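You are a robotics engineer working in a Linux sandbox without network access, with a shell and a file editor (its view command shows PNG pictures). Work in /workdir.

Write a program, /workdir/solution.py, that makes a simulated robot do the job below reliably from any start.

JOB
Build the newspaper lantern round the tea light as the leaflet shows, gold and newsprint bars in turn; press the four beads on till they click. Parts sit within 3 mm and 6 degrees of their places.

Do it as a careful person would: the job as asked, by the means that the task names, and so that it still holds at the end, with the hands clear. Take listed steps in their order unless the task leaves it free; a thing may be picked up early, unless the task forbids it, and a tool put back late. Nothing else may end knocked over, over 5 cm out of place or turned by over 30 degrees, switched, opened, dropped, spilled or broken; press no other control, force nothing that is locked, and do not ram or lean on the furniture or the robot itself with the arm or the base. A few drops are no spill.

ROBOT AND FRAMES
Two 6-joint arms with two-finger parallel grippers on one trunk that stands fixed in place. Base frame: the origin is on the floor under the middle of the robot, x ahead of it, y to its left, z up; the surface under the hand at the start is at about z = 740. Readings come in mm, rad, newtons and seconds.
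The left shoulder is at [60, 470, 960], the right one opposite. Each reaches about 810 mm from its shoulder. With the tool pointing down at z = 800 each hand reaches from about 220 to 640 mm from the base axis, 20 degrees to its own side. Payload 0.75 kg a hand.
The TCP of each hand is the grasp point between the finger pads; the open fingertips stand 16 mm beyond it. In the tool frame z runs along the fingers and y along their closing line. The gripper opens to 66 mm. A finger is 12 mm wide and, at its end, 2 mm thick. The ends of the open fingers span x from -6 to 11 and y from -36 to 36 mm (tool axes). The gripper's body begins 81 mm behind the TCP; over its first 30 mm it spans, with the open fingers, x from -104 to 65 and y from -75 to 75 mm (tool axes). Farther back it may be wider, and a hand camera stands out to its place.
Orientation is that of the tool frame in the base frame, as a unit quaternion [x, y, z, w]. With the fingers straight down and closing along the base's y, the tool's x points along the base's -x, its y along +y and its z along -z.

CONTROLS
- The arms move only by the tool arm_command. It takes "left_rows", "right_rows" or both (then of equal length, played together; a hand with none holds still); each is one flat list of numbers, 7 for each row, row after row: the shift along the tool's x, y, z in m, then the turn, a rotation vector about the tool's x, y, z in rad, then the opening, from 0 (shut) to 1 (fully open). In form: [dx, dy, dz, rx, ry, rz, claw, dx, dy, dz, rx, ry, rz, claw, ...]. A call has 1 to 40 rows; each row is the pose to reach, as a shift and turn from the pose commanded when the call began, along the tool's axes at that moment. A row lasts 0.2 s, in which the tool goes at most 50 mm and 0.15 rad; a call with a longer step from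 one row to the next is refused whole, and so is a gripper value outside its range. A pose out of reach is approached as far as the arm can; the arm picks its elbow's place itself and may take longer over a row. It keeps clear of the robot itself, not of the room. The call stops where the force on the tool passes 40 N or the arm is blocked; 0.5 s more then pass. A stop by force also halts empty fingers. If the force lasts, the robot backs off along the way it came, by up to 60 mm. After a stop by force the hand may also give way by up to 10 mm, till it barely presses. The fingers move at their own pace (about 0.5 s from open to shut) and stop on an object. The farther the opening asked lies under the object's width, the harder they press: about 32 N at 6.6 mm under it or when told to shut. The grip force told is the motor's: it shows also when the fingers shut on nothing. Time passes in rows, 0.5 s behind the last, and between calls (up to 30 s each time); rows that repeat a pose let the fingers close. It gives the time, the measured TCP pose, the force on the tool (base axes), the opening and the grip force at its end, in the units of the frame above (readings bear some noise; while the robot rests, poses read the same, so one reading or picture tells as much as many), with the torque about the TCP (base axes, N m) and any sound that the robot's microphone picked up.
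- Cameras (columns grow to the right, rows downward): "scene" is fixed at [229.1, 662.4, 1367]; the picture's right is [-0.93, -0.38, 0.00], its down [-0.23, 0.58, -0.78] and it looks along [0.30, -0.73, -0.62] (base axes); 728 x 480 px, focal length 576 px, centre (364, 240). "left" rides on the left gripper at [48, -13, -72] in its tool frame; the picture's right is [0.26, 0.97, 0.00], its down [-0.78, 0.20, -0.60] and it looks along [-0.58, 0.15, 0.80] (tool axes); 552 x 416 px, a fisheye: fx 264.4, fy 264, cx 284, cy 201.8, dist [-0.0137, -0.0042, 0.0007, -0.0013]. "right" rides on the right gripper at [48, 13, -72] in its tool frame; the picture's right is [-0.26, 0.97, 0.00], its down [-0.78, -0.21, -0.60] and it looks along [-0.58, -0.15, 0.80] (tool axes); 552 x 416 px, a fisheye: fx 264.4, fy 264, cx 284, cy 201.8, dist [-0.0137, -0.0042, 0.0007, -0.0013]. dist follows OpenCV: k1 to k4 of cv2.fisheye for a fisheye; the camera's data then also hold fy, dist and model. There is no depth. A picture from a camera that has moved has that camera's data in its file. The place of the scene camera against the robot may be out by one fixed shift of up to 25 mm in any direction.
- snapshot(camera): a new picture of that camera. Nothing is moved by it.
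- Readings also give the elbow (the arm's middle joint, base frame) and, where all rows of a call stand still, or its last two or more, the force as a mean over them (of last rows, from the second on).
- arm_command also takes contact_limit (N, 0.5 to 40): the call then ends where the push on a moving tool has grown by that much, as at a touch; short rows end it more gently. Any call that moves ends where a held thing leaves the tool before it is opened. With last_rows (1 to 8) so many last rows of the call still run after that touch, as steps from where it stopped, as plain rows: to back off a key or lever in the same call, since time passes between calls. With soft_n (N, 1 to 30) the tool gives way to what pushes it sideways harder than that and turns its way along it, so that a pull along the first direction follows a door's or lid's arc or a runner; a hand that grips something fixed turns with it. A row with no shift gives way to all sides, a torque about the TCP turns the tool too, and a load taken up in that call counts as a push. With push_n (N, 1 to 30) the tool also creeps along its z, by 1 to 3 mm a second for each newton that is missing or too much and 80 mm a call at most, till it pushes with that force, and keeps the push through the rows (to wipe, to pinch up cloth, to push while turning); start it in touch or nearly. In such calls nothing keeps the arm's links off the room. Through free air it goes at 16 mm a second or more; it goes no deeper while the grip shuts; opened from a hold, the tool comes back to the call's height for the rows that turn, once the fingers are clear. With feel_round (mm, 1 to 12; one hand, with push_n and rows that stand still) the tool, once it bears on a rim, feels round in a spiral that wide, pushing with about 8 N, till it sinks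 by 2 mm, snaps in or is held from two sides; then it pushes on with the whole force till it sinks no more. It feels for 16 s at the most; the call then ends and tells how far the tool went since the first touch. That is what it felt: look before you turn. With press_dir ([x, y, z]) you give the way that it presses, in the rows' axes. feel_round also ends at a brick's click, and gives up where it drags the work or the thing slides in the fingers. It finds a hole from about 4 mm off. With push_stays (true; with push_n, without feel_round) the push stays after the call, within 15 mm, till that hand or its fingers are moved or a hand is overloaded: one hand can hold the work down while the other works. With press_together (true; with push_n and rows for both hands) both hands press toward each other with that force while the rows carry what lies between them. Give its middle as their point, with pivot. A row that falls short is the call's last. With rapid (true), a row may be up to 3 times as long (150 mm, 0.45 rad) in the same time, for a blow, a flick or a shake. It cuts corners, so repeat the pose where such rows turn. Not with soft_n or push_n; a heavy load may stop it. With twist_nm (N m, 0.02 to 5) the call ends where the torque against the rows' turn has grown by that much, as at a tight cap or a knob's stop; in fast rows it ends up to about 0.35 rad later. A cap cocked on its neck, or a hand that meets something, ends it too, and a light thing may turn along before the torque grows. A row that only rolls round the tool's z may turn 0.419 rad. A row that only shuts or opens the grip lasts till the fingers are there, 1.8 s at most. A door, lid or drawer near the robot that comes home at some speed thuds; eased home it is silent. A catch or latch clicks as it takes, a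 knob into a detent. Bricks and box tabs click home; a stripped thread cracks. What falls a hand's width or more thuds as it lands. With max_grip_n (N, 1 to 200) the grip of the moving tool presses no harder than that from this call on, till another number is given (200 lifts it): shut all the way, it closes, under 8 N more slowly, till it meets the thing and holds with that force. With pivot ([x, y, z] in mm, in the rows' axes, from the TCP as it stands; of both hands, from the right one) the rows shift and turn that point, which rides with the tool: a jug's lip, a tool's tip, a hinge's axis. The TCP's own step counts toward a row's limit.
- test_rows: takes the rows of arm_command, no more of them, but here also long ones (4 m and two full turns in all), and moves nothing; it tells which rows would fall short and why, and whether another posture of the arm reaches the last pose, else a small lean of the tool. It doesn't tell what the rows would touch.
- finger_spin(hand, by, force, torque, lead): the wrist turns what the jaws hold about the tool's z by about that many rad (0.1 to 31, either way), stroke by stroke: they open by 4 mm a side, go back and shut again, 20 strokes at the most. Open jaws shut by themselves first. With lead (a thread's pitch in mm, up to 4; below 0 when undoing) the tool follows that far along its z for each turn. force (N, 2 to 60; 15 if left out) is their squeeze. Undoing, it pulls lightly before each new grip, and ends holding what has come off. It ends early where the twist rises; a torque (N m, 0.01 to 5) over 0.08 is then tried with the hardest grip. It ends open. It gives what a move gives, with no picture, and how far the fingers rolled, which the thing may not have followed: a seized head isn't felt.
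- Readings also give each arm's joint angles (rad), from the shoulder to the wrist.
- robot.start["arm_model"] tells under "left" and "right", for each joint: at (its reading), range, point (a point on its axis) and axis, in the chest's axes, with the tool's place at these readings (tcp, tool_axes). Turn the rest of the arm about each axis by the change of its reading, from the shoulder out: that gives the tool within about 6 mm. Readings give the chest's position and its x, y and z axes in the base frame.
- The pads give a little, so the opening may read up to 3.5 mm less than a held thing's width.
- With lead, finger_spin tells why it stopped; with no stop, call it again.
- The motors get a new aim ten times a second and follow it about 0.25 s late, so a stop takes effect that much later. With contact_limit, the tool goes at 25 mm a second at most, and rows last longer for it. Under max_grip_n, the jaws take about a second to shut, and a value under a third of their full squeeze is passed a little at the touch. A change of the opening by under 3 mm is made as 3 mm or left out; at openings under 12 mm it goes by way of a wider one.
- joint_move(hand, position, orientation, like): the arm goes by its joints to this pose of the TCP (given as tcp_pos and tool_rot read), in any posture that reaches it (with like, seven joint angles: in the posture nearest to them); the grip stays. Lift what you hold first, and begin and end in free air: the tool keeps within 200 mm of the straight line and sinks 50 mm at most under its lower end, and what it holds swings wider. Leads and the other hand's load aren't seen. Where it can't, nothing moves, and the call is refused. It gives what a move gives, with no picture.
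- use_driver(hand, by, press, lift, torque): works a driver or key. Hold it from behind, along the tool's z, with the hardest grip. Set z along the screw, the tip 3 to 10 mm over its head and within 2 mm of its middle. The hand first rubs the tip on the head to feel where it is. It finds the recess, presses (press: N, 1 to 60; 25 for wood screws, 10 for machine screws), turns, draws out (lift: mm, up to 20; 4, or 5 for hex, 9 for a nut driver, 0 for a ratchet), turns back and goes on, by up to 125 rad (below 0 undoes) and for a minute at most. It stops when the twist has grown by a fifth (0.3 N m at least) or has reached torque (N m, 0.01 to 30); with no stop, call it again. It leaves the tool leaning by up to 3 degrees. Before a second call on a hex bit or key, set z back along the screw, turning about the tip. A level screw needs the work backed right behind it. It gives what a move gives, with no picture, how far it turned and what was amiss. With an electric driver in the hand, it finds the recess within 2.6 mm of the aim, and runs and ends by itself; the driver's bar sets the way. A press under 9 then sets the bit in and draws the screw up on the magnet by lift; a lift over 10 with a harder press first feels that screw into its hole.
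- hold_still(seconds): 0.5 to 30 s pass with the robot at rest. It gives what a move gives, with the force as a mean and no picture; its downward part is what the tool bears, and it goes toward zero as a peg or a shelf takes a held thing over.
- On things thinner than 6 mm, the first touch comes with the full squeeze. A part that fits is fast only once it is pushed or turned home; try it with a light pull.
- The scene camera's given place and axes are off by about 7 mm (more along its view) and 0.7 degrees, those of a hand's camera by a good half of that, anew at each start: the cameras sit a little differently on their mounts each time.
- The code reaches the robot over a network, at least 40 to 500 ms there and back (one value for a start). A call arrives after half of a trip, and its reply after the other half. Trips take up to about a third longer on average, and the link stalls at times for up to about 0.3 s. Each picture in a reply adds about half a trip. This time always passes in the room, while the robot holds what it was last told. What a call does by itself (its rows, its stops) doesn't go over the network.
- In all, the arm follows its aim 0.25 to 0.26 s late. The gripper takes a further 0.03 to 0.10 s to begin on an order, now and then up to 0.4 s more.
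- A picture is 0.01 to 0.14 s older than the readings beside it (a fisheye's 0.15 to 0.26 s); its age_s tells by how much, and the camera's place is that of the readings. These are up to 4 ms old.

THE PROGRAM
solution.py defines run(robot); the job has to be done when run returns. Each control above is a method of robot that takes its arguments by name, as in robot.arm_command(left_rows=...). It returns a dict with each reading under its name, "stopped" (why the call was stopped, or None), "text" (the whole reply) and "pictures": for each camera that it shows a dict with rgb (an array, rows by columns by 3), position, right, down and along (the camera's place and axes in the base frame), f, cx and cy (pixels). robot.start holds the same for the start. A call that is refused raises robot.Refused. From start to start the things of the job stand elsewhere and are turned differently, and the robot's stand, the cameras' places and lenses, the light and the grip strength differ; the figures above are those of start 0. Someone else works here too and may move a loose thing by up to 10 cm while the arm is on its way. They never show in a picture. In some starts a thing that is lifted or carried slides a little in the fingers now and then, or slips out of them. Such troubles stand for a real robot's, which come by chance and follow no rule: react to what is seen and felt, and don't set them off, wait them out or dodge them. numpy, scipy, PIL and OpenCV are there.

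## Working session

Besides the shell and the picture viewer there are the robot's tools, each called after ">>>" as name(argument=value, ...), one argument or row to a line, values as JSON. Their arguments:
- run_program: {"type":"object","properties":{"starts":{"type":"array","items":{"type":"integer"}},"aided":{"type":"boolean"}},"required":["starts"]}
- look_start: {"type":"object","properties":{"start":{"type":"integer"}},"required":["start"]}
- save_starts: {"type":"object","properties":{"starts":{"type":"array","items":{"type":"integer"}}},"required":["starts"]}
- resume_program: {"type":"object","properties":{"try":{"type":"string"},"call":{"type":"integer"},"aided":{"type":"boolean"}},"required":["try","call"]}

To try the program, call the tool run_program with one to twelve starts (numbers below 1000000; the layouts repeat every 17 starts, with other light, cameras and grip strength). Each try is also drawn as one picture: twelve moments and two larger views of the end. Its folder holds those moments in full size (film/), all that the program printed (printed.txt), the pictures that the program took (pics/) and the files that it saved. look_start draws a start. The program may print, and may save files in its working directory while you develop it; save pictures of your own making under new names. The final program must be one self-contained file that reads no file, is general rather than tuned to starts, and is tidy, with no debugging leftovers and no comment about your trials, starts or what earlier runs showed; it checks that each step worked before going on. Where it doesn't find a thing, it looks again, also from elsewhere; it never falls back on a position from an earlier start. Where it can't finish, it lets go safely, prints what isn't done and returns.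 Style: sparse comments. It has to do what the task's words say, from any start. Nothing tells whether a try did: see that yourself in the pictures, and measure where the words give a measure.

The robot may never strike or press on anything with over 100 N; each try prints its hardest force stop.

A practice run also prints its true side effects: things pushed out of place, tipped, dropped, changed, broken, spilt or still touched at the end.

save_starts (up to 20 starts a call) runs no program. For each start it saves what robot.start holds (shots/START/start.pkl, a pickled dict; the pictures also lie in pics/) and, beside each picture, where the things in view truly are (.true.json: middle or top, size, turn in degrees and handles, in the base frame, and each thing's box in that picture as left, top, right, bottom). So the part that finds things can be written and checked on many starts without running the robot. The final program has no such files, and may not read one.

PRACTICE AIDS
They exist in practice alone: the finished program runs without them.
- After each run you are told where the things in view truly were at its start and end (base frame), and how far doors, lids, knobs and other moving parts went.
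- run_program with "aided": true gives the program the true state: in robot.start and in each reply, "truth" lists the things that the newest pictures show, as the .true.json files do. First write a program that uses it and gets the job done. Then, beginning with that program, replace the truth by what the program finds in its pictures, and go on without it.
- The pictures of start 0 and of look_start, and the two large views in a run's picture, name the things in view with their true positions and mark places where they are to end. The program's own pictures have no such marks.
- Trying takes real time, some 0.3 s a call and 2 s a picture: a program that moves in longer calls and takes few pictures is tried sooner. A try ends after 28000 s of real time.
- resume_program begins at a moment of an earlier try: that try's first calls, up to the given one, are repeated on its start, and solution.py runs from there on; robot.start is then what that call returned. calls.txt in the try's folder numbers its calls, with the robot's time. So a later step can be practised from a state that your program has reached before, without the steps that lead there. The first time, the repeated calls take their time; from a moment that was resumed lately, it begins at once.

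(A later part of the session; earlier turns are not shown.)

```bash
cd /workdir && cat src/j_find.py; sed -n 1,260p src/k_job.py
```

```text
# ---------------------------------------------------------------- finding the parts

LOOKOUTS = np.array([(x, side * y, 0.0) for side in (1, -1) for x, y in ((-90, 85), (70, 85), (70, 235), (-90, 235))])


def awkward(part):
    """Whether a part may lie otherwise than flat on the board."""
    return part.kind is BEAD or part.place[2, 2] < 0.995 or beyond_board(*part.bulk[:, :2].T).max() > -5


class Finder(Cell):
    def calibrate(self, hand):
        """Finds how the camera truly sits on the hand, from pictures of the fingers at two openings."""
        shots = [(self.robot.start['pictures'][hand.name], hand.width)]
        hand.grip(30)
        shots.append((hand.snapshot(), hand.width))
        hand.grip(GAPE)
        sights = [(View(picture, hand.mount),
                   [finger(side, [(z, xs, np.add(ys, width / 2)) for z, xs, ys in FINGER_END]) for side in (-1, 1)], [])
                  for picture, width in shots]
        fit = Fit(sights, pose(), [3] * 3 + [0.005] * 3, (25, 10, 4, 4))
        log('calibrate', twist(fit.place), fit.cover)
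        hand.mount = inv(fit.place) @ hand.mount

    def locate(self, hand):
        """Finds the board and the foot with one hand's camera, from where it is or else from elsewhere."""
        for spot in (None, (300, 210), (400, 310), (400, 120)):
            if spot:
                hand.jump(backward(hand.side, pose(ry(-0.25) @ DOWN, (spot[0], hand.side * spot[1], 1060))))
            picture = hand.snapshot() if spot else self.robot.start['pictures'][hand.name]
            hand.gauge = Gauge(hand.side, find_site(View(picture, forward(hand.side, hand.q) @ hand.mount)))
            if self.look(hand, picture).trusted:
                return
        raise Trouble('the board with the foot is not to be seen')

    def free_hands(self):
        return [hand for hand in self.hands if not hand.load]

    def lies(self, part, place, views):
        """Notes where a loose part lies, and of a bead how clear it is which way its hole points."""
        turn = part.place[:3, :3] if np.linalg.norm((place - part.place)[:3, 3]) < 15 else np.eye(3)
        part.place, part.views = place, views
        self.wall = max(self.wall, part.bulk[:, 0].max() + 8)
        if part.kind is BEAD:
            near = sorted(views, key=lambda view: np.linalg.norm(view.camera[:3, 3] - place[:3, 3]))[:5]
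            fit = self.fit(part, near, (4, 4, 1), (10,))
            hole = hole_from(signs := fit.hole_signs())
            part.place = pose(turn if hole is None else swing(-UP, hole), fit.place[:3, 3])
            part.plain = signs.max() > 0.25

    def close_views(self, place, count=2):
        """Close views of a spot, one after the other, from all round it."""
        point = place[None, :3, 3]
        directions, distances = (SLANT, (175, 205)) if count == 2 else (LOW, (150, 180))
        fees = 2 * (directions @ place[:3, 0]) ** 2 * (count == 2)
        for _ in range(count):
            view = self.look(self.vantage(self.free_hands(), point, directions, distances, fees))
            facing = unit(directions[:, :2]) @ unit(view.camera[:2, 3] - point[0, :2])
            fees = fees + 6 * ((1 + facing) / 2) ** (count - 1)
            yield view

    def study(self, part):
        """Looks more closely at a part that may lie awkwardly; at a bead till its hole shows, if it does."""
        part.studied, views, kind = True, [], part.kind
        for view in self.close_views(part.place, 4 if kind is BEAD else 2):
            views.append(view)
            if len(views) == 2:
                score, place = lay(kind, views, spot_of(part.place))
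                log('  study', kind.name, round(score, 2), twist(place))
                if score < 0.5 * kind.clear:
                    self.lose(part, 'is not where it was')
                views += part.views * bool(np.linalg.norm((place - part.place)[:3, 3]) < 12)
            if len(views) >= 2:
                self.lies(part, lay(kind, views, spot_of(place))[1], views)
                if part.plain:
                    return

    def search(self, views, thorough):
        """Looks for the lost parts in the views. If thorough, it goes and checks doubtful finds."""
        enough = max(0.85 - 0.15 * self.in_vain, 0.55)
        for kind in KINDS:
            wanted = [part for part in self.lost if part.kind is kind]
            known = np.vstack([FITTINGS] + [part.bulk for part in self.parts])
            spots = likely_spots(kind, views, known, len(wanted) + 2) if wanted else []
            for score, place in sorted((lay(kind, views, spot) for spot in spots), key=lambda find: -find[0]):
                log('  find', kind.name, round(score, 2), twist(place))
                if not wanted or score < (enough - 0.35 if thorough else 1) * kind.clear:
                    break
                if load_gap(place[None], kind.bulk, known)[0] < -3.5:
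                    continue
                seen = views
                if score < kind.clear:
                    seen = list(self.close_views(place))
                    score, place = lay(kind, seen, spot_of(place))
                    log('  closer', round(score, 2), twist(place))
                    if score < enough * kind.clear:
                        continue
                part = min(wanted, key=lambda p: np.linalg.norm((p.place - place)[:3, 3]))
                part.steady = np.linalg.norm((part.place - place)[:3, 3]) < 6
                part.studied = seen is not views and kind is not BEAD
                wanted.remove(part)
                self.lost.remove(part)
                self.parts.append(part)
                self.lies(part, place, seen)
                known = np.vstack([known, part.bulk])

    def survey(self):
        """Looks over the work surface until the lost parts are found, first near where one was last."""
        views, points, self.stale = [], LOOKOUTS + 30 * rz(2.4 * self.in_vain)[:, 0] * bool(self.in_vain), False
        if self.parts:
            points = points[np.argsort(np.linalg.norm(points - self.lost[-1].place[:3, 3], axis=1))]
        for point in points:
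            views.append(self.look(self.vantage(self.free_hands(), point[None], STEEP, (225, 255), 6 * (1 - STEEP[:, 2]))))
            if len(views) == len(points) or (self.parts and len(views) in (2, 4)):
                self.search(views, len(views) > 2)
            if not self.lost:
                break
        self.in_vain = self.in_vain + 1 if self.lost else 0


# ---------------------------------------------------------------- the job

def slot(x, y, z, yaw=0.0):
    return pose(rz(yaw), (x, y, z))


def layer(index):
    z = FOOT_TOP + BAR_HEIGHT * (index + 0.5)
    return [slot(0, s, z) if index % 2 else slot(s, 0, z, np.pi / 2) for s in (SPAN, -SPAN)]


STEPS = ([(LIGHT, [slot(0, 0, FOOT_TOP)])] + [(BARS[i % 2], layer(i)) for i in range(4)]
         + [(CROWN, [slot(0, 0, 78)]), (BEAD, [slot(x, y, 89) for x, y in POSTS])])
LIFTS = (0, 15, 42)
DROP = {kind: 3.5 if kind is BEAD else 0.5 for kind in KINDS}  # how far above its seat a part is let go
PRESSES = ((0, 14), (12, 14), (0, 18), (7, 16))  # opening and force, tried in turn
LEANS = np.array([ry(a) @ rx(b) @ DOWN for a in np.arange(-1, 1.05, 0.1) for b in np.arange(-0.9, 0.95, 0.1)])


def offset(part, seat):
    """How far the part's points are from a seat, sideways and upward, at the most."""
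    points = part.kind.bulk[:, :3]
    moves = carry(part.place, points) - np.array([carry(seat @ turn, points) for turn in part.kind.turns])
    moves = moves[np.argmin(np.abs(moves).sum((1, 2)))]
    if not part.kind.period:
        moves[:, :2] = moves[:, :2].mean(0)
    return np.linalg.norm(moves[:, :2], axis=1).max(), moves[:, 2].max()


def steep(tools):
    """No cost for tool poses that are steep enough for work over the foot, and an infinite one for the others."""
    return np.where((tools[..., 2, 2] < -0.53) & (np.abs(tools[..., 2, 1]) < 0.48), 0, np.inf)


def under_tips(turn, opening):
    """Where in the tool frame the centre of a bead is when the fingertips bear on it from above."""
    if opening:
        return TIP + np.sqrt(BEAD_RADIUS ** 2 - opening ** 2 / 4) * UP
    return TIP - BEAD_RADIUS * turn[2] - (0, np.clip(12 * turn[2, 1], -1.2, 1.2), 0)


def lays(part):
    """Poses in which a held part can be let go on the board, each with a cost."""
    for lean in LEANS:
        place = pose(lean @ part.grasp[:3, :3])
        tilt = min(tilt_of(place), np.pi - tilt_of(place)) if part.kind.period else tilt_of(place)
        if part.kind is BEAD:
            # Let go half tipped, it would roll away.
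            cost, height = 8 * (0.5 < tilt < 1.25) + 10 * lean[2, 1] ** 2, min(6.5 + 4 * tilt, 8.7)
        else:
            cost, height = 20 * abs(place[2, 0]) * (part.kind in BARS), -np.min(moved(place, part.kind.bulk) @ [0, 0, 1, -1])
        for drop in (0, 2, 4, 6):
            yield 6 * tilt + cost + 0.3 * drop, shift(z=height + drop) @ place


def patience(part):
    """The cost up to which a direct way is better than setting the part down for a new grip."""
    return 7 + 6 * part.handled


class Builder(Finder):
    def release_terms(self, part, seat):
        hold = part.kind.hold
        return (hold.widths[1], hold.loose), self.bulk(part), np.linspace(DROP[part.kind] + 1.3, max(POST_TOP + 10 - seat[2, 3], 20), 4)

    def roomiest(self, hand, bead, bulk):
        """The grip on a bead that leaves the most room, never mind its hole, sought ever closer round the best ones."""
        low, high = np.array([(-np.pi, -0.6, -1.2, -3.2, -0.7, 1.5), (np.pi, 0.6, 1.2, 3.2, 0.7, 3)])
        random = np.random.default_rng(bead.misses)
        values = random.uniform(low, high, (2500, 6))
        for spread in (0.1, 0.07, 0.05, 0.03, 0.015, 0):
            turns = Rotation.from_euler('ZXY', values[:, :3]).as_matrix() @ DOWN
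            tools = np.array([pose(turn, bead.place[:3, 3] + turn @ (off - TIP)) for turn, off in zip(turns, values[:, 3:])])
            fees = 3.5 + 3 * tilt_of(bead.place) + 0.25 * np.abs(values[:, 3]) - 0.5 * values[:, 5] + values[:, 1] ** 2
            cost = fees + strain(hand.gauge.joints(tools))
            best = np.argsort(cost)[:400]
            gap = np.min([self.gap(hand, raised(tools[best], rise), ANYHOW.wide, bulk) for rise in LIFTS], 0)
            best = best[np.argsort(cost[best] + 5 * np.maximum(1 - gap / 6, 0) ** 2)[:15]]
            values = np.clip(values[best] + spread * np.minimum(high - low, 3) * random.normal(size=(16, 15, 6)), low, high)
            values = values.reshape(-1, 6)
        cost, at = self.cheapest(hand, tools[best], fees[best], (ANYHOW.wide,), bulk, LIFTS)
        return cost, hand, ANYHOW, inv(bead.place) @ tools[best][at]

    def easiest(self, part, bulk):
        """The easiest way to take a part up, never mind what for: cost, hand, hold, grip."""
        ways = []
        for hand, hold in product(self.hands, part.kind.holds):
            grips = part.kind.turns[:, None] @ hold.grips
            cost, at = self.cheapest(hand, part.place @ grips, hold.fees, (hold.wide,), bulk, LIFTS)
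            ways.append((cost, hand, hold, grips[at]))
        if part.kind is BEAD and min(map(first, ways)) > 2.5 + 3 * tilt_of(part.place):
            ways += [self.roomiest(hand, part, bulk) for hand in self.hands]
        return min(ways, key=first)

    def plans(self, part, seats, bulk):
        """For each seat the best way to take a part, for it or just to set it down anew: cost, hand, hold, grip."""
        kind, hold, plans = part.kind, part.kind.hold, [(np.inf,)] * len(seats)
        grips = kind.turns[:, None] @ hold.grips
        for hand in self.hands:
            take = hold.fees + self.rate(hand, part.place @ grips, (hold.wide,), bulk, LIFTS)
            for k, seat in enumerate(seats):
                tools = (self.foot @ seat @ kind.turns)[:, None] @ hold.grips
                cost, (_, best) = self.cheapest(hand, tools, take.min(0) + steep(tools), *self.release_terms(part, seat))
                plans[k] = min(plans[k], (cost, hand, hold, grips[np.argmin(take[:, best]), best]), key=first)
        if max(map(first, plans)) > patience(part):
            cost, *way = self.easiest(part, bulk)
            plans = [min(plan, (cost + patience(part), *way), key=first) for plan in plans]
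        return plans

    def outlook(self, part, spots, seat):
        """Roughly what it will cost to bring a part from each of the spots to a seat."""
        kind, hold, costs = part.kind, part.kind.hold, []
        for hand in self.hands:
            tools = (self.foot @ seat @ kind.turns)[:, None] @ hold.grips
            give = (steep(tools) + self.rate(hand, tools, *self.release_terms(part, seat))).min(0)
            give = hold.fees + np.minimum(give, 10)
            takes = steep(spots[0] @ kind.turns[:, None] @ hold.grips).min(0)
            for k in np.argsort(give + takes)[:14 if kind is BEAD else 6]:
                tools = spots[:, None] @ kind.turns @ hold.grips[k]
                costs.append(give[k] + (steep(tools) + strain(hand.gauge.joints(tools))).min(1))
        return np.minimum(np.min(costs, 0), 30)

    def confirm(self, part, hand):
        """Looks whether a loose part still lies where it did, refines its pose, and tells how sure that is; 1 is sure."""
        kind, view, turn = part.kind, self.look(hand), part.place[:3, :3]
        spread = (5, 5, 0.8) if kind is BEAD else (3, 3, 0.2, 0.003, 0.003, 0.1 if kind.period else 0.003)
        fit = self.fit(part, [view], spread, (12, 5, 4), pose(turn.T))
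        if fit.cover > 0.55 and fit.count > 8:
            part.place = fit.place
            return 1
        if kind is BEAD:
            return fit.cover
        score, place = lay(kind, [view], spot_of(part.place), (roll_of(part.place),))
        log('  confirm', round(score, 2), twist(place))
        if score > kind.clear:
            part.place = place if kind.period else pose(turn, place[:3, 3])
        return score / kind.clear

    def pick(self, part, cost, hand, hold, grip):
        log('=====', part.kind.name, round(cost, 1), hand.name, 9 if hold is ANYHOW else part.kind.holds.index(hold), twist(part.place), twist(grip @ shift(*TIP) @ pose(DOWN)))
        kind, hover = part.kind, raised(part.place @ grip, LIFTS[-1])
        hand.opening = GAPE if self.gap(hand, hover[None], GAPE, self.bulk())[0] > 12 else hold.wide
        self.travel(hand, hover)
        if self.confirm(part, hand) < 1 and not part.steady:
            self.lose(part, 'is not where it was')
        hand.opening, part.steady = hold.wide, False
        for _ in range(4):
            rise = hand.settle(part.place @ grip, TIP, (1.5, 0.9, 1.3), 3)
            self.check(hand)
            if kind is not BEAD and rise < 3.5:
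                part.place = shift(z=rise) @ part.place
            sure = self.confirm(part, hand)
            miss = twist(shift(*-TIP) @ inv(hand.tool) @ part.place @ grip @ shift(*TIP))
            x, _, depth = TIP - carry(inv(hand.tool), part.place[:3, 3])
            within = np.abs(miss[:3]).max() < 4.5 and (kind is not BEAD or (abs(x) < 4.5 and depth > 0.4))
            if rise > 5 or (within and np.all(np.abs(miss[:3]) < (2.5, 1.6, 2.2))):
                break
        log('  there', x, depth, sure)
        if not within or (sure < 0.2 and rise):
            part.misses += 1
            self.lose(part, 'could not be reached')
        # A bead that is only just between the fingertips would shoot away from a firm grip.
        force = 7 if hold is ANYHOW else 200
        hand.grip(0, force)
        if hand.stopped:
            hand.grip(0, force)
        log('  shut', hand.width, miss * [1, 1, 1, 57, 57, 57])
        if not hold.widths[0] < hand.width < hold.widths[1] + (hold is BY_RODS) * 6:
            part.misses += 1
            hand.grip(max(hold.wide, hand.width + 8))
            self.lose(part, 'was not caught')
        grasp = shift(*TIP) @ untwist(miss * [1, 0, 1, 0, 1, 0]) @ shift(*-TIP) @ inv(grip)
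        if kind in BARS and hand.width < BY_RODS.widths[1]:
            # The pads have turned it flat against them.
            grasp[:3, :3] = swing(grasp[:3, 1], [0, np.sign(grasp[1, 1]), 0]) @ grasp[:3, :3]
        hand.take(part, hold, grasp)
        hand.line(shift(z=40) @ hand.tool, 15)
        self.check(hand)
        self.draw_back()

    def choose(self, kind, free):
        """A part for one of the free seats, such that the other parts suit the seats still to come, and its plan."""
        seats = free + [seat for other, later in STEPS for seat in later if other is kind and seat[2, 3] > free[0][2, 3]]
        loose = [part for part in self.parts if part.kind is kind and part.seat is None]
        for squeeze in (0, 1.5, 3) if loose else ():
            plans = [self.plans(part, seats, self.bulk() - (0, 0, 0, squeeze)) for part in loose]
            costs = np.array([[min(plan[0], 100) + 2 * part.misses for plan in row] for part, row in zip(loose, plans)])
            pairs = zip(*linear_sum_assignment(np.where(np.arange(len(seats)) < len(free), costs - 200, 0.9 * costs)))
            cost, i, j = min((costs[i, j], i, j) for i, j in pairs if j < len(free))
            if cost < 100:
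                loose[i].goal = seats[j]
                return loose[i], plans[i][j]
        if loose:
            self.lose(loose[0], 'is out of reach')
        raise Trouble(f'no {kind.name} is to be seen')

    def fetch(self, kind, free):
        """Takes up a part for one of the free seats and tells with which hand."""
        part, plan = self.choose(kind, free)
        while awkward(part) and not part.studied:
            self.study(part)
            part, plan = self.choose(kind, free)
        self.pick(part, *plan)
        return part.hand

    def clear_the_back(self):
        """Brings forward a part that the lantern would later keep the hands from."""
        for part in self.parts:
            x, y = part.place[:2, 3]
            if x > 0 and beyond_foot(x, y) < 100 and not part.handled and part.misses < 4 and part.kind is not LIGHT:
                index = max(k for k, (kind, _) in enumerate(STEPS) if kind is part.kind)
                built = [moved(seat, kind.bulk) for kind, seats in STEPS[:index + 1] for seat in seats]
                plan = self.easiest(part, self.bulk() - (0, 0, 0, 1))
                if self.easiest(part, np.vstack([self.bulk()] + built))[0] > plan[0] + 1.5:
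                    if not part.studied:
                        self.study(part)
                        return self.clear_the_back()
                    part.goal = min(STEPS[index][1], key=lambda seat: -y * seat[1, 3])
                    self.pick(part, *plan)
                    self.set_down(part.hand)

    def inspect(self, hand):
        """Shows a held bead to the cameras till they have found its hole."""
        bead, watcher, centre = hand.load, self.other(hand), np.array([-105, 0, 130.0])
        turns = np.array([rz(a) @ ry(b) @ DOWN for a in np.arange(24) * TAU / 24 for b in np.arange(-1.5, 1.6, 0.25)])
        fit = self.fit(bead, [self.look(hand)], (2, 0.5, 2), (8,), inv(bead.grasp))
        bead.place, signs = fit.place, 0.6 * fit.hole_signs(hand.tool[:3, :3])
        tools = np.array([pose(turn, centre - turn @ bead.grasp[:3, 3]) for turn in turns])
        expected, between_pads = -bead.grasp[:3, 2], np.abs(NORMALS[:, 1]) < 0.7
        for way in sorted((ry(a)[:, 2] for a in (0, -0.8, -1.65, 0.9)), key=lambda way: -way @ expected):
            if np.max(signs * between_pads) < 0.16:
                fees = 12 * (1 - turns @ way @ unit((-0.3, watcher.side, 0.1)))
                self.travel(hand, tools[self.cheapest(hand, tools, fees, (hand.width,), self.bulk(), (0,), 40)[1]])
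                facing = sphere(300) @ hand.tool[:3, :3] @ way
                self.vantage([watcher], centre[None], sphere(300)[facing > 0.7], (140, 170, 200), 8 * (1 - facing[facing > 0.7]))
                signs += self.fit(bead, [self.look(watcher)], (4, 4, 4), (14,)).hole_signs(hand.tool[:3, :3])
        hole = hole_from(signs * between_pads)
        log('  hole in tool', hole, 'expected', expected)
        # A hole that shows nowhere is under a pad.
        bead.grasp[:3, :3] = swing(-UP, (0, 1, 0) if hole is None else hole)

    def set_down(self, hand):
        """Lays the held part on a free spot of the board, as nearly upright as the arm can."""
        part, bulk = hand.load, self.bulk()
        kind, loose = part.kind, part.hold.loose
        fees, places = (np.array(a) for a in zip(*lays(part)))
        gap = ground_gap(shift(y=170) @ places @ inv(part.grasp), loose, np.inf)
        fees = fees + np.where(gap > 1, 3 * np.maximum(1 - gap / 6, 0) ** 2, np.inf)
        best = np.argsort(fees)[:5]
        spots = np.array([slot(x, y, 0, a) for x in range(-120, 81, 25) for y in range(-225, 226, 25)
                          for a in np.arange(12) * TAU / 12
                          if beyond_foot(x, y) > 25 and beyond_board(x, y) < (-55 if kind is BEAD else 0)])
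        room = load_gap(spots @ places[best[0]], kind.bulk, bulk)
        spots, room = spots[room > 6], room[room > 6]
        tipped = kind is BEAD and tilt_of(places[best[0]]) > 0.7
        rest = places[best[0]] if tipped else pose(rz(yaw_of(places[best[0]])), kind.under * UP)
        extra = (6 * np.maximum(1 - room / 40, 0) ** 2 + self.outlook(part, spots @ rest, part.goal)
                 + np.linalg.norm((spots - part.place)[:, :2, 3], axis=1) / 300)
```

```bash
cd /workdir && sed -n 261,520p src/k_job.py; cat aided.py; cat x_full.py; cat sm.sh lg.sh
```

```text
        tools = spots[:, None] @ places[best] @ inv(part.grasp)
        cost, at = self.cheapest(hand, tools, extra[:, None] + fees[best], (hand.width, loose), bulk, LIFTS)
        log('  set down', round(cost, 1), twist(tools[at] @ part.grasp))
        if cost == np.inf:
            raise Trouble(f'there is no room to set a {kind.name} down')
        self.travel(hand, shift(z=35) @ tools[at])
        self.look(hand)
        hand.settle(tools[at], part.grasp[:3, 3], (4, 4, 2), 2)
        self.check(hand)
        part.handled += 1
        hand.let_go()
        self.release(hand, max(loose, hand.width + 7), 45)
        self.lose(part, 'was set down')

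    def release(self, hand, opening, rise):
        hand.grip(opening)
        hand.line(raised(hand.tool, rise), 12)
        self.check(hand)

    def measure(self, hand):
        """Finds the foot and the held part in new pictures of both hands."""
        part, views = hand.load, [self.look(h) for h in self.hands]
        others = self.bodies() + [(BOARD, pose())]
        self.foot = Fit([(view, FOOT, view.blockers + others) for view in views], self.foot,
                        (0.6, 0.6, 0.2, 0.001, 0.001, 0.008), (4, 4), prior=pose()).place
        fits, near, far = [], (14, 7, 4, 4), (35, 20, 10, 4, 4)
        for reaches, rise in ((near, 0), (near, 6), (near, -6), (far, 0)):
            fits.append(self.fit(part, views, (3, 0.8, 3, 0.03, 0.12, 0.025), reaches, inv(part.grasp) @ shift(*TIP), rise))
            if fits[-1].cover > 0.75:
                break
        fit = max(fits, key=lambda fit: fit.cover * fit.count)
        if fit.cover < 0.45:
            part.misses += 1
            raise Trouble(f'a {part.kind.name} is not as it should be in the fingers')
        part.place = fit.place
        log('  foot', twist(self.foot) * [1, 1, 1, 57, 57, 57], 'part', twist(part.place) * [1, 1, 1, 57, 57, 57])

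    def watch(self, hand, tools):
        """Brings the other hand to watch the held part at the first of these tool poses, from a new side each time."""
        part, watcher = hand.load, self.other(hand)
        points = carry(tools[0] @ part.grasp, part.kind.bulk[::3, :3])
        sight = unit(carry(tools[0], hand.mount[:3, 3]) - points.mean(0))
        # Outlines show best against the board.
        behind = points[:, None] - AROUND * points[:, None, 2:] / AROUND[:, 2:]
        fees = 3 * (AROUND @ sight) ** 2 + 4 * np.mean(beyond_board(*behind.T[:2]) > -10, 1) * (part.kind is not BEAD)
        fees += sum(2 * np.maximum(AROUND @ side, 0) ** 8 for side in part.sides)
        self.vantage([watcher], points, AROUND, (170, 200, 240), fees, [hand.gauge.exact_joints(tool) for tool in tools])
        part.sides.append(unit(carry(watcher.tool, watcher.mount[:3, 3]) - points.mean(0)))

    def thread(self, hand, seat):
        """Brings the held part over its seat and lowers it until the posts, or the ring, have taken it."""
        part, kind = hand.load, hand.load.kind
        touch, above = (z + kind.under - seat[2, 3] for z in (kind.mouth, POST_TOP + 14))
        # A bead that misses its post turns in the fingers, so it gets one short try.
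        tries, hover, depth, near = (1, 3, 5.5, 1.1) if kind is BEAD else (3, 4, 10, 2 if kind is LIGHT else 1.3)

        def goal(rise):
            return shift(z=rise) @ self.foot @ seat @ inv(part.grasp)

        self.travel(hand, goal(above))
        for _ in range(tries):
            self.watch(hand, [goal(rise) for rise in (touch, 0, above + 15)])
            if part.place[2, 3] > seat[2, 3] + touch + 25:
                hand.line(goal(touch + 14), 12)
                self.check(hand)
            self.measure(hand)
            for _ in range(3):
                hand.settle(goal(touch + hover), part.grasp[:3, 3], (0.6 * near, 0.6 * near, 1.5), 3, 16)
                self.check(hand)
                aimed = goal(0)  # DEV
                self.measure(hand)
                log('  offset', offset(part, self.foot @ seat), 'moved', (goal(0) - aimed)[:3, 3])
                if offset(part, self.foot @ seat)[0] < near:
                    break
            start, end = goal(touch + hover), goal(max(touch - depth, -1))
            hand.follow(hand.run_up(start, 16) + hand.straight(start, end, 2.5))
            self.check(hand)
            for stirs in range(3):
                self.measure(hand)
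                aside, up = offset(part, self.foot @ seat)
                log('  entered', aside, up, touch)
                if aside < 2.5 and up < touch - min(2.5, touch / 3):
                    return up
                if aside > 2.5 or stirs == 2:
                    break
                # It has stuck on the tip of a post.
                hand.stir(part.grasp[:3, 3], (self.foot @ seat - part.place)[:2, 3])
                self.check(hand)
            hand.line(shift(z=depth + 7) @ hand.tool, 5)
            self.check(hand)
        part.misses += 1
        raise Trouble(f'a {kind.name} does not go into its place')

    def put(self, hand, seat, up):
        """Lowers a part that is so far up its posts and lets it go."""
        part = hand.load
        if up > DROP[part.kind] + 2.5:
            hand.line(shift(z=DROP[part.kind] - up) @ hand.tool, 6)
            self.check(hand)
        hand.leave_in(seat)
        self.release(hand, part.kind.hold.loose, POST_TOP + 14 + part.kind.under - seat[2, 3])

    def secure(self, part):
        """Looks whether a part that was let go sits in its seat, and pushes it home if need be."""
        hand, seat, kind = part.giver, self.foot @ part.seat, part.kind
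        level = min(seat @ kind.turns, key=lambda place: np.abs(place - part.place)[:3, :3].sum())
        rises = np.arange(0, np.clip((part.place - seat)[2, 3] + 2, 1, POST_TOP + 5 - seat[2, 3]), 7)
        for closer in (False, True):
            views, fits = list(self.close_views(seat)) if closer else [self.look(h) for h in self.hands], []
            for rise in rises:
                part.place = shift(z=rise) @ level
                fits.append(self.fit(part, views, (1.5, 1.5, 4, 0.03, 0.06, 0.03), (10, 4, 4)))
            fit = max(fits, key=lambda fit: fit.cover * fit.count)
            if fit.cover > 0.4 and fit.count > (8 if kind is BEAD else 20):
                break
        if fit.cover > 0.25:
            part.place = fit.place
        aside, up = offset(part, seat)
        log('  placed', aside, up)
        if fit.cover <= 0.25 or aside > 4.5:
            self.lose(part, 'did not stay in its place')
        if up > (6 if kind is BEAD else 4):
            tool = part.place @ inv(part.grasp)
            hand.opening = kind.hold.loose
            self.travel(hand, shift(z=POST_TOP + 25 - seat[2, 3]) @ tool)
            hand.settle(tool, TIP, (1.5, 1.2, 2), 2)
            self.check(hand)
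            hand.grip(0)
            hand.take(part, part.hold, part.grasp)
            if kind is not BEAD:
                self.put(hand, part.seat, up)
        else:
            if kind is BEAD and not part.clicked:
                self.press(part, *PRESSES[part.presses % len(PRESSES)])
            part.done = part.clicked or kind is not BEAD
        if not part.done:
            raise Trouble(f'a {kind.name} is not home')

    def press(self, bead, opening, force):
        """Presses a bead home with the fingertips, shut or nearly so and set along the way that the arm yields."""
        centre, leans, plans = carry(self.foot @ bead.seat, 1.7 * UP), np.arange(-0.6, 0.61, 0.05), []
        for hand in self.hands:
            x, y, _ = centre - carry(inv(hand.gauge.site), (60, hand.side * 470, 0))
            turns = [rz(np.arctan2(y, x) + a) @ rx(lean) @ DOWN for a in (-np.pi / 2, np.pi / 2) for lean in leans]
            tools = np.array([pose(turn, centre) @ shift(*-under_tips(turn, opening)) for turn in turns])
            cost, at = self.cheapest(hand, tools, 6 * np.tile(leans, 2) ** 2, (12,), self.bulk(bead), (-3, 15))
            plans.append((cost, hand, tools[at]))
        _, hand, tool = min(plans, key=first)
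        point, bead.presses, hand.opening = carry(inv(tool), centre), bead.presses + 1, GAPE
        self.travel(hand, raised(tool, 25))
        self.look(hand)
        hand.opening, hand.clicked = opening, False
        hand.line(raised(tool, 13), 8)
        for _ in range(3):
            hand.settle(raised(tool, 4.5), point, (1, 0.5, 1.3), 5)
            self.check(hand)
            fit = self.fit(bead, [self.look(hand)], (1, 1, 1), (6,))
            miss = np.clip((carry(inv(hand.tool), fit.place[:3, 3]) - point)[1], -3, 3)
            log('  centred', miss, carry(inv(hand.tool), fit.place[:3, 3]) - point, carry(inv(hand.tool), centre) - point)
            if fit.cover < 0.55 or abs(miss) < 0.7:
                break
            tool = tool @ shift(y=(carry(inv(tool), fit.place[:3, 3]) - point)[1])
        hand.line(tool, 1.5)
        # Each joint is led by just what a straight push asks of it, so that the tips don't roll the bead.
        start, per_newton = hand.aim, -hand.slopes(point)[2] / 1000 / STIFFNESS
        hand.send([start + share * force * per_newton for share in (0.2, 0.4, 0.6, 0.8, 1, 1, 1, 0.5, 0)])
        log('  press', opening, force, hand.name, 'lean', tool[2, 1], hand.clicked, carry(hand.tool, point) - centre)
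        bead.clicked, hand.opening = hand.clicked, opening and BEAD.hold.loose
        hand.line(raised(tool, 25), 12)
        self.check(hand)

    def advance(self, kind, seats):
        """Does the next thing toward having parts of a kind in all these seats."""
        hand = next((hand for hand in self.hands if hand.load), None)
        seated = [part for part in self.parts if part.seat is not None and not part.hand]
        free = [seat for seat in seats if not any(part.seat is seat for part in seated)]
        waiting = [part for part in seated if not part.done and (part.presses < 3 or not free)]
        if waiting and not hand:
            return self.secure(min(waiting, key=lambda part: part.presses))
        hand = hand or self.fetch(kind, free)
        part, part.seat = hand.load, None
        if part.kind is not kind:
            return self.set_down(hand)
        if kind is BEAD:
            self.inspect(hand)
        tools = self.foot @ np.array(free)[:, None] @ kind.turns @ inv(part.grasp)
        fees = steep(tools) + [[seat is not part.goal] for seat in free]
        cost, (k, turn) = self.cheapest(hand, tools, fees, *self.release_terms(part, free[0]))
        log('  release cost', round(cost, 1), free[k] is part.goal)
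        ill_held = part.hold is ANYHOW or hand.width > kind.hold.widths[1] or part.misses > 1 + 2 * part.handled
        if ill_held or cost > (2 + 0.7 * part.handled if kind is BEAD else patience(part) + 3):
            return self.set_down(hand)
        part.goal, hand.clicked = free[k], False
        self.put(hand, part.goal, self.thread(hand, part.goal @ kind.turns[turn]))

    def draw_back(self):
        """Lifts the hands, and what they hold, clear of the work."""
        for hand in self.hands:
            lowest = hand.load.bulk[:, 2].min() if hand.load else carry(hand.tool, TIP)[2]
            rise = (POST_TOP + 15 if beyond_foot(*hand.tool[:2, 3]) < 10 else 35) - lowest
            if rise > 8:
                hand.line(shift(z=rise + 5) @ hand.tool, 10)
                self.check(hand)

    def done(self, seat):
        return any(part.seat is seat and part.done for part in self.parts)

    def build(self):
        for kind, seats in STEPS:
            troubles = []
            while not all(self.done(seat) for seat in seats):
                try:
                    self.draw_back()
                    wanting = not any(part.kind is kind and not part.done for part in self.parts)
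                    if self.lost and (self.stale or wanting) and len(self.free_hands()) == 2:
                        self.survey()
                    if kind is LIGHT and len(self.free_hands()) == 2:
                        self.clear_the_back()
                    self.advance(kind, seats)
                except Trouble as trouble:
                    log('TROUBLE', trouble)
                    troubles.append(trouble)
                    if len(troubles) > 10 + 4 * len(seats):
                        raise

    def leave(self):
        """Sets down what is still held and takes the hands away."""
        steps = [self.draw_back] + [partial(self.set_down, hand) for hand in self.hands if hand.load]
        for step in steps + [partial(self.park, hand) for hand in self.hands]:
            with suppress(Trouble, self.robot.Refused):
                step()


def run(robot):
    builder = Builder(robot)
    try:
        for hand in builder.hands:
            builder.calibrate(hand)
            builder.locate(hand)
        builder.build()
    except (Trouble, robot.Refused) as trouble:
        missing = [kind.name for kind, seats in STEPS for seat in seats if not builder.done(seat)]
        print(f'Stopped because {trouble}. Not in place: {", ".join(missing)}.')
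    builder.leave()
# dev scaffolding: truth, logging
import sys,pickle,time; sys.path.insert(0,'/workdir')
import lib
from lib import *
np.set_printoptions(precision=2,suppress=True,linewidth=200)
KIND={'gold bar':GOLD_BAR,'newsprint bar':NEWS_BAR,'bangle crown':CROWN,'battery tea light':LIGHT,'top bead':BEAD}
BYNAME={k.name:k for k in KIND.values()}
def truth(tr,S): return [(KIND[t['name']],pose(rz(np.radians(t['yaw'])),np.array(t['centre'])-S[:3,3]+[0,0,{LIGHT:-18}.get(KIND[t['name']],0)]),t['tilt']) for t in tr if t['name'] in KIND]
LOG=[None]; CUR=[None]
def flog(*a):
    if LOG[0]: print(*[round(float(x),2) if isinstance(x,(float,np.floating)) else (np.array(x) if isinstance(x,tuple) else x) for x in a],file=LOG[0],flush=True)
lib.log=flog
class Spy:
    def __init__(s,robot):
        s.r=robot; s.Refused=robot.Refused; s.start=robot.start; s.truth=robot.start.get('truth',[]); s.n=0; s.t=robot.start.get('time_s',0); s.events=[]
        if s.t!=0 or 'left_width' not in s.start: s.start=pickle.load(open('/workdir/shots/0/start.pkl','rb'))
    def __getattr__(s,name):
        def f(**k):
            r=getattr(s.r,name)(**k); s.truth=r.get('truth',s.truth); s.n+=1; s.t=r.get('time_s',s.t)
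            t=[l for l in r['text'].split('\n') if 'hear' in l]
            if t or r.get('stopped'): flog('  !!',s.n,name,r.get('stopped'),t); s.events.append((s.n,(r.get('stopped') or '')[:60],t))
            return r
        return f
SEATS=[s for k,ss in STEPS for s in ss]
HOLDS=[h for k in KINDS for h in k.holds]+[ANYHOW]
class Pk(pickle.Pickler):
    def persistent_id(s,o):
        if isinstance(o,Kind): return ('k',o.name)
        if isinstance(o,Hold): return ('h',HOLDS.index(o))
        if isinstance(o,Spy): return ('r',0)
        if isinstance(o,View): return ('v',0)
        if isinstance(o,np.ndarray):
            for i,x in enumerate(SEATS):
                if x is o: return ('s',i)
class Up(pickle.Unpickler):
    def persistent_load(s,p): return {'k':lambda:BYNAME[p[1]],'h':lambda:HOLDS[p[1]],'r':lambda:s.robot,'v':lambda:None,'s':lambda:SEATS[p[1]]}[p[0]]()
class Dev(Builder):
    """The real program; the truth, if there, is only logged."""
    def __init__(s,robot):
        LOG[0]=open('log.txt','w'); super().__init__(Spy(robot)); s.book=[]; s.t0=time.time(); s.S=None; s.notes=[]
        F=[t['centre'] for t in s.robot.truth if t['name']=='lantern foot']
        if F: s.S=shift(F[0][0],F[0][1],752)
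    def say(s,part,P=None):
        P=part.place if P is None else P
        T=[t for t in truth(s.robot.truth,s.S) if t[0] is part.kind] if s.S is not None else []
        if not T: return ''
        k,p,t=min(T,key=lambda a:np.linalg.norm(a[1][:3,3]-P[:3,3])); return f"TRUE {p[:3,3]} yaw {np.degrees(yaw_of(p)):.0f} tilt {t}"
    def fit(s,part,*a,**k):
        f=super().fit(part,*a,**k); flog('     ',f.place[:3,3],s.say(part,f.place),'call',s.robot.n); return f
    def lies(s,part,*a):
        super().lies(part,*a); flog('  lies',part.kind.name,part.place[:3,3],'yaw %.0f tilt %.0f'%(np.degrees(yaw_of(part.place)),np.degrees(np.arccos(part.place[2,2].clip(-1,1)))),s.say(part))
    def lose(s,part,how):
        s.notes.append(f'{part.kind.name} {how} @{s.robot.n}'); flog('  lose',s.say(part)); super().lose(part,how)
    def look(s,h,*a):
        v=super().look(h,*a)
        s.book.append(dict(n=s.robot.n if not a else 0,h=h.name,cam=dict(f=v.focal[0],fy=v.focal[1],cx=v.centre[0],cy=v.centre[1],dist=v.dist),camera=v.camera,tools=[x.tool for x in s.hands],widths=[x.width for x in s.hands],truth=s.robot.truth,S=s.S,foot=s.foot,parts=[(p.kind.name,p.place,p.hand and p.hand.name) for p in s.parts]))
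        return v
    def advance(s,kind,seats):
        flog('----- call',s.robot.n,'sim %.0f real %.0f'%(s.robot.t,time.time()-s.t0)); s.dump(f'st{s.robot.n}.pkl'); s.save()
        super().advance(kind,seats)
    def dump(s,name):
        with open(name,'wb') as f: Pk(f).dump(({k:v for k,v in s.__dict__.items() if k not in('book','t0')},s.robot.n))
    def restore(s,name):
        u=Up(open(name,'rb')); u.robot=s.robot; d,s.robot.n=u.load(); s.__dict__.update(d)
        for p in s.parts+s.lost: p.views=[]
    def save(s): pickle.dump(s.book,open('log.pkl','wb'))
    def prepare(s):
        for h in s.hands: s.calibrate(h); s.locate(h)
    def go(s,f):
        import traceback
        try: f(); print('END ok',end=' ')
        except (Trouble,s.robot.Refused) as t: print('GAVE UP',t,end=' ')
        except Exception: print(traceback.format_exc()[-900:]); flog(traceback.format_exc())
        try: s.leave()
        finally: s.save()
        print('sim %.0f real %.0f'%(s.robot.t,time.time()-s.t0),s.notes)
import sys; sys.path.insert(0,'/workdir')
from aided import *
CAP=3900
class X(Dev):
    def advance(s,kind,seats):
        if time.time()-s.t0>CAP: raise s.robot.Refused('cap')
        super().advance(kind,seats)
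def run(robot):
    b=X(robot)
    def job(): b.prepare(); b.build()
    b.go(job)
#!/bin/bash
# one line per part
for r in "$@"; do echo "#### $r"; awk '
/^=====/{printf "\n%s %s c%s %s:", call, $2, ($3=="bar"||$3=="light")?$4:$3, substr(($3=="bar"||$3=="light")?$5:$4,1,1)}
/^----- call/{call=$3}
/^  shut/{printf " w%s", $2}
/^  offset/{printf " o"}
/^  entered/{printf " e(%s,%.1f)", $2, $3-$4}
/^  placed/{printf " p(%s,%s)", $2, $3}
/^  press/{printf " P%s:%s", $2, substr($7,1,1)}
/held up/{printf " H%s", $3}
/tight route/{printf " [%s]", $0}
/release cost/{printf " rc%s", $3}
/^TROUBLE/{sub(/TROUBLE a /,""); printf " {%s}", $0}
/^  !!/&&!/snap/{printf " <%s>", substr($0,6,90)}
END{print ""}' runs/$r/log.txt | sed 's/  */ /g' | cut -c1-260; done
#!/bin/bash
# lg.sh run [from to]: condensed log
awk -v a=${2:-0} -v b=${3:-99999} '/^----- call/{n=$3} /call [0-9]+$/{n=$NF} {if(n>=a&&n<=b)print}' runs/$1/log.txt | grep -E "${4:-^-----|=====|shut|entered|placed|TROUBLE|hole in|release cost|set down|press|!!|study|lose|confirm|closer}" | sed 's/  */ /g' | cut -c1-170
```

```bash
cd /workdir && cat vw.py t42.py st.py ed.py; ./sm.sh 031_start53 031_start65; ./lg.sh 031_start53 0 75 'fit|TRUE|placed|entered|TROUBLE|look|foot' | tail -60
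```

```text
# viewer for logged pictures of a run
import pickle,glob,cv2,numpy as np
from lib import *
import lib; lib.log=lambda *a:None
from mont import mont
from dev import draw
np.set_printoptions(precision=2,suppress=True,linewidth=200)
from aided import truth,BYNAME
class Run:
    def __init__(s,run):
        s.run=run; s.book=pickle.load(open(f'runs/{run}/log.pkl','rb'))
        calls=[int(l.split()[0]) for l in open(f'runs/{run}/calls.txt') if 'snapshot' in l]
        fs=[f for f in sorted(glob.glob(f'runs/{run}/pics/*.png')) if not f.split('/')[-1].startswith('000')]
        s.files=dict(zip(calls,sorted(fs,key=lambda f:int(f.split('/')[-1].split('_')[0])))); s.by={b['n']:b for b in s.book}
    def view(s,n):
        b=s.by[n]; v=View(dict(b['cam'],rgb=cv2.imread(s.files[n])[...,::-1].copy()),b['camera']); i=int(b['h']=='right')
        v.blockers=finger_bodies(b['tools'][i],b['widths'][i])+finger_bodies(b['tools'][1-i],b['widths'][1-i])+[(PALM,b['tools'][1-i])]
        v.b=b; return v
    def crop(s,n,p,r=50,scale=4):
        v=s.view(n); x,y=v.project(np.array(p,float)); im=v.rgb[...,::-1].astype('u1')
        return cv2.warpAffine(im,np.array([[scale,0,scale*(r-x)],[0,scale,scale*(r-y)]]),(2*r*scale,2*r*scale),flags=cv2.INTER_CUBIC)
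from vw import *
import sys
R=Run(sys.argv[1]); ims=[]
for n in map(int,sys.argv[2:]):
    v=R.view(n); b=v.b
    ims.append(draw(v,[(BOARD+FOOT,pose())]+v.blockers[:2]+[(k.shape,p) for k,p,t in truth(b['truth'],b['S'])],scale=2))
mont(ims,2,'v/a.png',0.85)
# load a dumped builder state offline
from aided import *
import lib
class Rb:
    class Refused(Exception): pass
    n=0; truth=[]
def state(run,n):
    b=Builder.__new__(Builder); u=Up(open(f'/workdir/runs/{run}/st{n}.pkl','rb')); u.robot=Rb; d,_=u.load(); b.__dict__.update(d); return b
def sub(f,a,b,n=1):
    s=open('/workdir/src/'+f).read(); assert s.count(a)>=1,(f,a); assert n!=1 or s.count(a)==1,(f,a,s.count(a)); open('/workdir/src/'+f,'w').write(s.replace(a,b))
def between(f,a,b,new):
    s=open('/workdir/src/'+f).read(); assert s.count(a)==1,(f,a,s.count(a)); i=s.index(a); j=s.index(b,i+1) if b else len(s); open('/workdir/src/'+f,'w').write(s[:i]+new+s[j:])
#### 031_start53

24 tea c1.5 r: {tea light is not where it was}
30 tea c2.3 r: w35.9 rc0.9 o e(0.57,-3.6) p(0.55,4.54) {tea light is not home} p(0.45,4.64) {tea light is not home} p(0.46,4.07) {tea light is not home} p(0.26,4.07) {tea light is not home} p(0.39,4.04) {tea light is not home} p(0.77,3.57)
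95 gold c1.7 l: w5.1 rc1.0 o e(0.88,-10.0) p(0.91,-0.13)
122 gold c4.5 r: w4.8 rc1.7 o o e(2.62,-3.6) o o o e(0.68,-10.8) p(0.91,0.25)
172 newsprint c1.2 r: w5.1 rc0.7 o o o e(0.57,-9.2) p(0.44,1.59)
209 newsprint c1.5 l: w4.8 rc1.0 o e(0.57,-8.7) p(1.17,0.51)
236 gold c1.6 l: w4.8 rc0.7 o e(1.35,-8.6) p(0.77,1.1)
257 gold c4.3 r: w4.8 rc1.4 o o o e(1.46,-10.4) p(0.88,1.58)
290 newsprint c0.7 r: w4.8 rc0.2 o o o e(1.15,-9.8) p(0.98,1.58)
321 newsprint c0.9 l: w4.8 rc0.4 o o o e(0.85,-13.0) p(0.74,1.94)
355 crown c3.0 l: w3.2 rc0.6 o o o e(0.45,-9.8) p(0.47,2.07)
391 bead c0.5 r: w16.8 rc0.4 o e(1.03,-5.9) p(0.1,2.3) P0:T
445 bead c1.1 r: w16.3 rc0.5 o e(1.04,-6.3) p(0.96,2.83) P0:T
489 bead c1.2 r: w16.8 rc2.6 {bead was set down}
519 bead c0.7 l: w16.6 rc0.5 o o e(0.95,-1.4) e(0.37,-6.3) p(0.26,2.96) P0:T
572 bead c14.2 r: w16.1 rcinf {bead was set down}
593 bead c16.0 r: w16.6 rc2.1 o o o e(2.94,0.9) {bead does not go into its place} rcinf {bead was set down}
655 bead c1.3 l: w16.8 rcinf {bead was set down}
686 bead c1.3 l: w16.8 rc0.6 o e(0.18,-5.6) p(0.16,2.0) P0:T
#### 031_start65

24 tea c1.8 r: w35.5 rc0.3 o e(0.9,-2.9) p(0.7,-0.92)
56 gold c0.1 r: H2.64 w4.7 rc0.0 {gold bar is not as it should be in the fingers} rc0.0 {gold bar is not as it should be in the fingers} rc0.0 {gold bar was set down}
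94 gold c0.1 r: H4.01 H3.97 H3.25 w4.7 rc0.0 o o o e(0.78,-11.3) p(0.96,1.02)
144 gold c1.2 r: H2.52 w4.7 rc0.9 o {gold bar is not as it should be in the fingers} rc0.9 o e(1.1,-9.4) p(0.69,-0.33)
186 newsprint c0.1 r: w4.7 rc0.0 o e(0.83,-10.8) p(0.86,1.55)
212 newsprint c2.3 l: H3.85 w4.7 rc1.6 o e(0.97,-7.4) p(0.51,1.37)
240 gold c1.8 l: H1.93 w4.7 rc0.9 o e(1.65,-1.7) e(1.14,-11.6) p(0.77,1.57)
271 gold c0.7 r: w4.7 rc0.4 o o o e(0.97,-9.8) p(1.34,0.46)
306 newsprint c0.2 r: w4.7 rc0.0 o e(1.08,-9.6) p(0.92,0.76)
332 newsprint c1.8 l: w4.7 rc0.6 o o o e(1.0,-8.4) p(0.47,2.28)
370 crown c1.4 r: w3.1 rc0.1 o o o e(1.24,-8.6) p(0.35,2.48)
406 bead c0.5 r: w16.4 rc1.6 o e(1.83,-0.8) e(0.42,-5.4) p(0.65,3.45) P0:T
454 bead c0.5 r: w16.4 rc1.2 o e(0.44,-3.7) p(1.17,7.12) {bead is not home} rc1.5 o e(1.37,0.6) e(1.01,-5.6) p(1.34,3.03) P0:T
528 bead c0.5 r: w16.8 rc0.8 o o o e(0.65,-5.5) p(2.22,6.75) {bead is not home} rc1.5 o o e(0.78,-5.6) p(1.57,0.48) P0:T
614 bead c1.3 r: w16.4 rc1.2 o o o e(2.38,1.5) e(0.65,-4.6) p(0.6,3.17) P0:T
 lies bead [ 110.9 -201.42 8.06] yaw 0 tilt 0 TRUE [ 111. -201. 8.] yaw -10 tilt 0
 fit bead [-1.35 0.6 0.96 0. 0. 0. ] 0.93 48
 [ 88.35 -124.2 7.96] TRUE [ 88. -124. 8.] yaw 33 tilt 0 call 24
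 lies bead [ 88.35 -124.2 7.96] yaw 0 tilt 0 TRUE [ 88. -124. 8.] yaw 33 tilt 0
 fit bead [-0.29 0.33 1.19 0. 0. 0. ] 0.98 48
 [ 76.91 -212.47 8.19] TRUE [ 77. -212. 8.] yaw 170 tilt 0 call 24
 lies bead [ 76.91 -212.47 8.19] yaw 0 tilt 0 TRUE [ 77. -212. 8.] yaw 170 tilt 0
 fit bead [-0.33 -0.08 1.43 0. 0. 0. ] 0.86 48
 [ 102.47 -299.28 -3.57] TRUE [ 102. -298. -4.] yaw -139 tilt 155 call 24
 lies bead [ 102.47 -299.28 -3.57] yaw -1 tilt 160 TRUE [ 102. -298. -4.] yaw -139 tilt 155
 look right [ 0.56 0.48 -0.02 0.05 0.07 -0.03] 0.81 215
 fit tea light [-0. -0. -0. 0. -0. 0.] 0.0 0
 [ 8. -102. -0.] TRUE [ 83. -83. 0.] yaw 96 tilt 0 call 26
 lose TRUE [ 83. -83. 0.] yaw 96 tilt 0
TROUBLE a tea light is not where it was
 look right [-0.02 0.08 0.01 0.02 -0.04 -0.04] 0.93 268
 look right [ 0.21 0.18 -0.33 -0.07 0.07 -0.03] 0.98 240
 lies tea light [ 92.2 -80. 0. ] yaw 0 tilt 0 TRUE [ 89. -81. 0.] yaw 97 tilt 0
 look right [ 0.46 -0.04 -0.05 0.05 0.1 -0.04] 0.82 194
 fit tea light [-3.23 -1.21 -0.01 0. -0. 0. ] 0.95 53
 [ 88.97 -81.21 -0.01] TRUE [ 89. -81. 0.] yaw 97 tilt 0 call 32
 look right [-0.04 0.19 0.11 -0.04 0. 0. ] 0.75 100
 fit tea light [-0.03 -0.17 -0.1 -0. -0. 0. ] 0.96 72
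 [ 88.94 -81.38 -0.12] TRUE [ 89. -81. 0.] yaw 97 tilt 0 call 35
 look left [-0.29 0.74 0.26 -0.08 -0.04 -0.07] 0.82 139
 look right [ 0.54 -0.69 -0.2 0.16 0.09 0.12] 0.87 284
 fit tea light [ 0.04 0.08 -0.14 0.84 -0.25 0.03] 0.75 64
 [-2.35 2.06 33.85] TRUE [-3. 2. 34.] yaw 67 tilt 0 call 43
 fit tea light [ 0.04 0.1 -0.17 0.82 -0.35 0.02] 0.75 64
 [-2.34 2.08 33.82] TRUE [-3. 2. 34.] yaw 67 tilt 0 call 43
 foot [-0.01 0.01 -0.04 0.01 -0. 0.01] part [ -2.34 2.08 33.82 0.7 -0.68 -29.89]
 look left [ 0.04 0.04 0.03 -0.03 0. -0.01] 0.78 136
 look right [ 0.24 0.04 -0.08 -0.01 -0. -0.02] 0.86 287
 fit tea light [-0. -0.27 -0.41 -0.83 0.33 -0. ] 0.82 59
 [-0.63 0.37 25.07] TRUE [-1. 1. 26.] yaw 67 tilt 1 call 46
 foot [-0. 0.02 -0.06 0.01 0. -0. ] part [ -0.63 0.37 25.07 -0.78 0.13 -29.62]
 look left [0.08 0.07 0.02 0. 0. 0.02] 0.79 144
 look right [-0.21 -0.28 -0.11 0. -0.02 -0. ] 0.87 294
 fit tea light [ 0.06 -0.6 0.94 -1.84 1.09 0.03] 0.89 64
 [-0.55 -0.66 18.4 ] TRUE [-1. 0. 18.] yaw 67 tilt 0 call 49
 foot [ 0. 0.01 -0.04 0.01 0. -0. ] part [ -0.55 -0.66 18.4 -1.28 1.2 -30. ]
 entered 0.57 0.89 4.5
 look left [-0.01 -0.08 0. -0. -0. -0.04] 0.84 158
 look right [-0.35 0.63 0.06 -0.03 -0.05 0.07] 0.92 315
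 fit tea light [ 0.3 -0.34 4.38 0.09 0.59 0. ] 0.76 45
 [ 0.1 -0.43 22.34] TRUE [-1. 0. 18.] yaw 67 tilt 0 call 53
 placed 0.55 4.54
TROUBLE a tea light is not home
 look left [ 0. -0.01 -0.02 -0.01 0. -0.01] 0.83 152
 look right [ 0.04 0.16 0. -0.01 0.04 -0.01] 0.92 312
 fit tea light [ 0.34 -0.04 4.49 0.06 0.58 -0. ] 0.72 38
 [ 0.28 -0.19 22.45] TRUE [ 0. 1. 18.] yaw 67 tilt 0 call 61
 placed 0.45 4.64
TROUBLE a tea light is not home
 look left [ 0.15 0.03 0.04 -0. 0.01 -0.01] 0.83 158
 look right [ 0.02 0.25 0.02 0.05 -0.05 0.05] 0.93 313
 fit tea light [ 0.28 0.21 3.9 0.02 0.64 -0. ] 0.71 36
 [ 0.36 0.05 21.86] TRUE [ 0. 1. 18.] yaw 67 tilt 0 call 69
 placed 0.46 4.07
TROUBLE a tea light is not home
```

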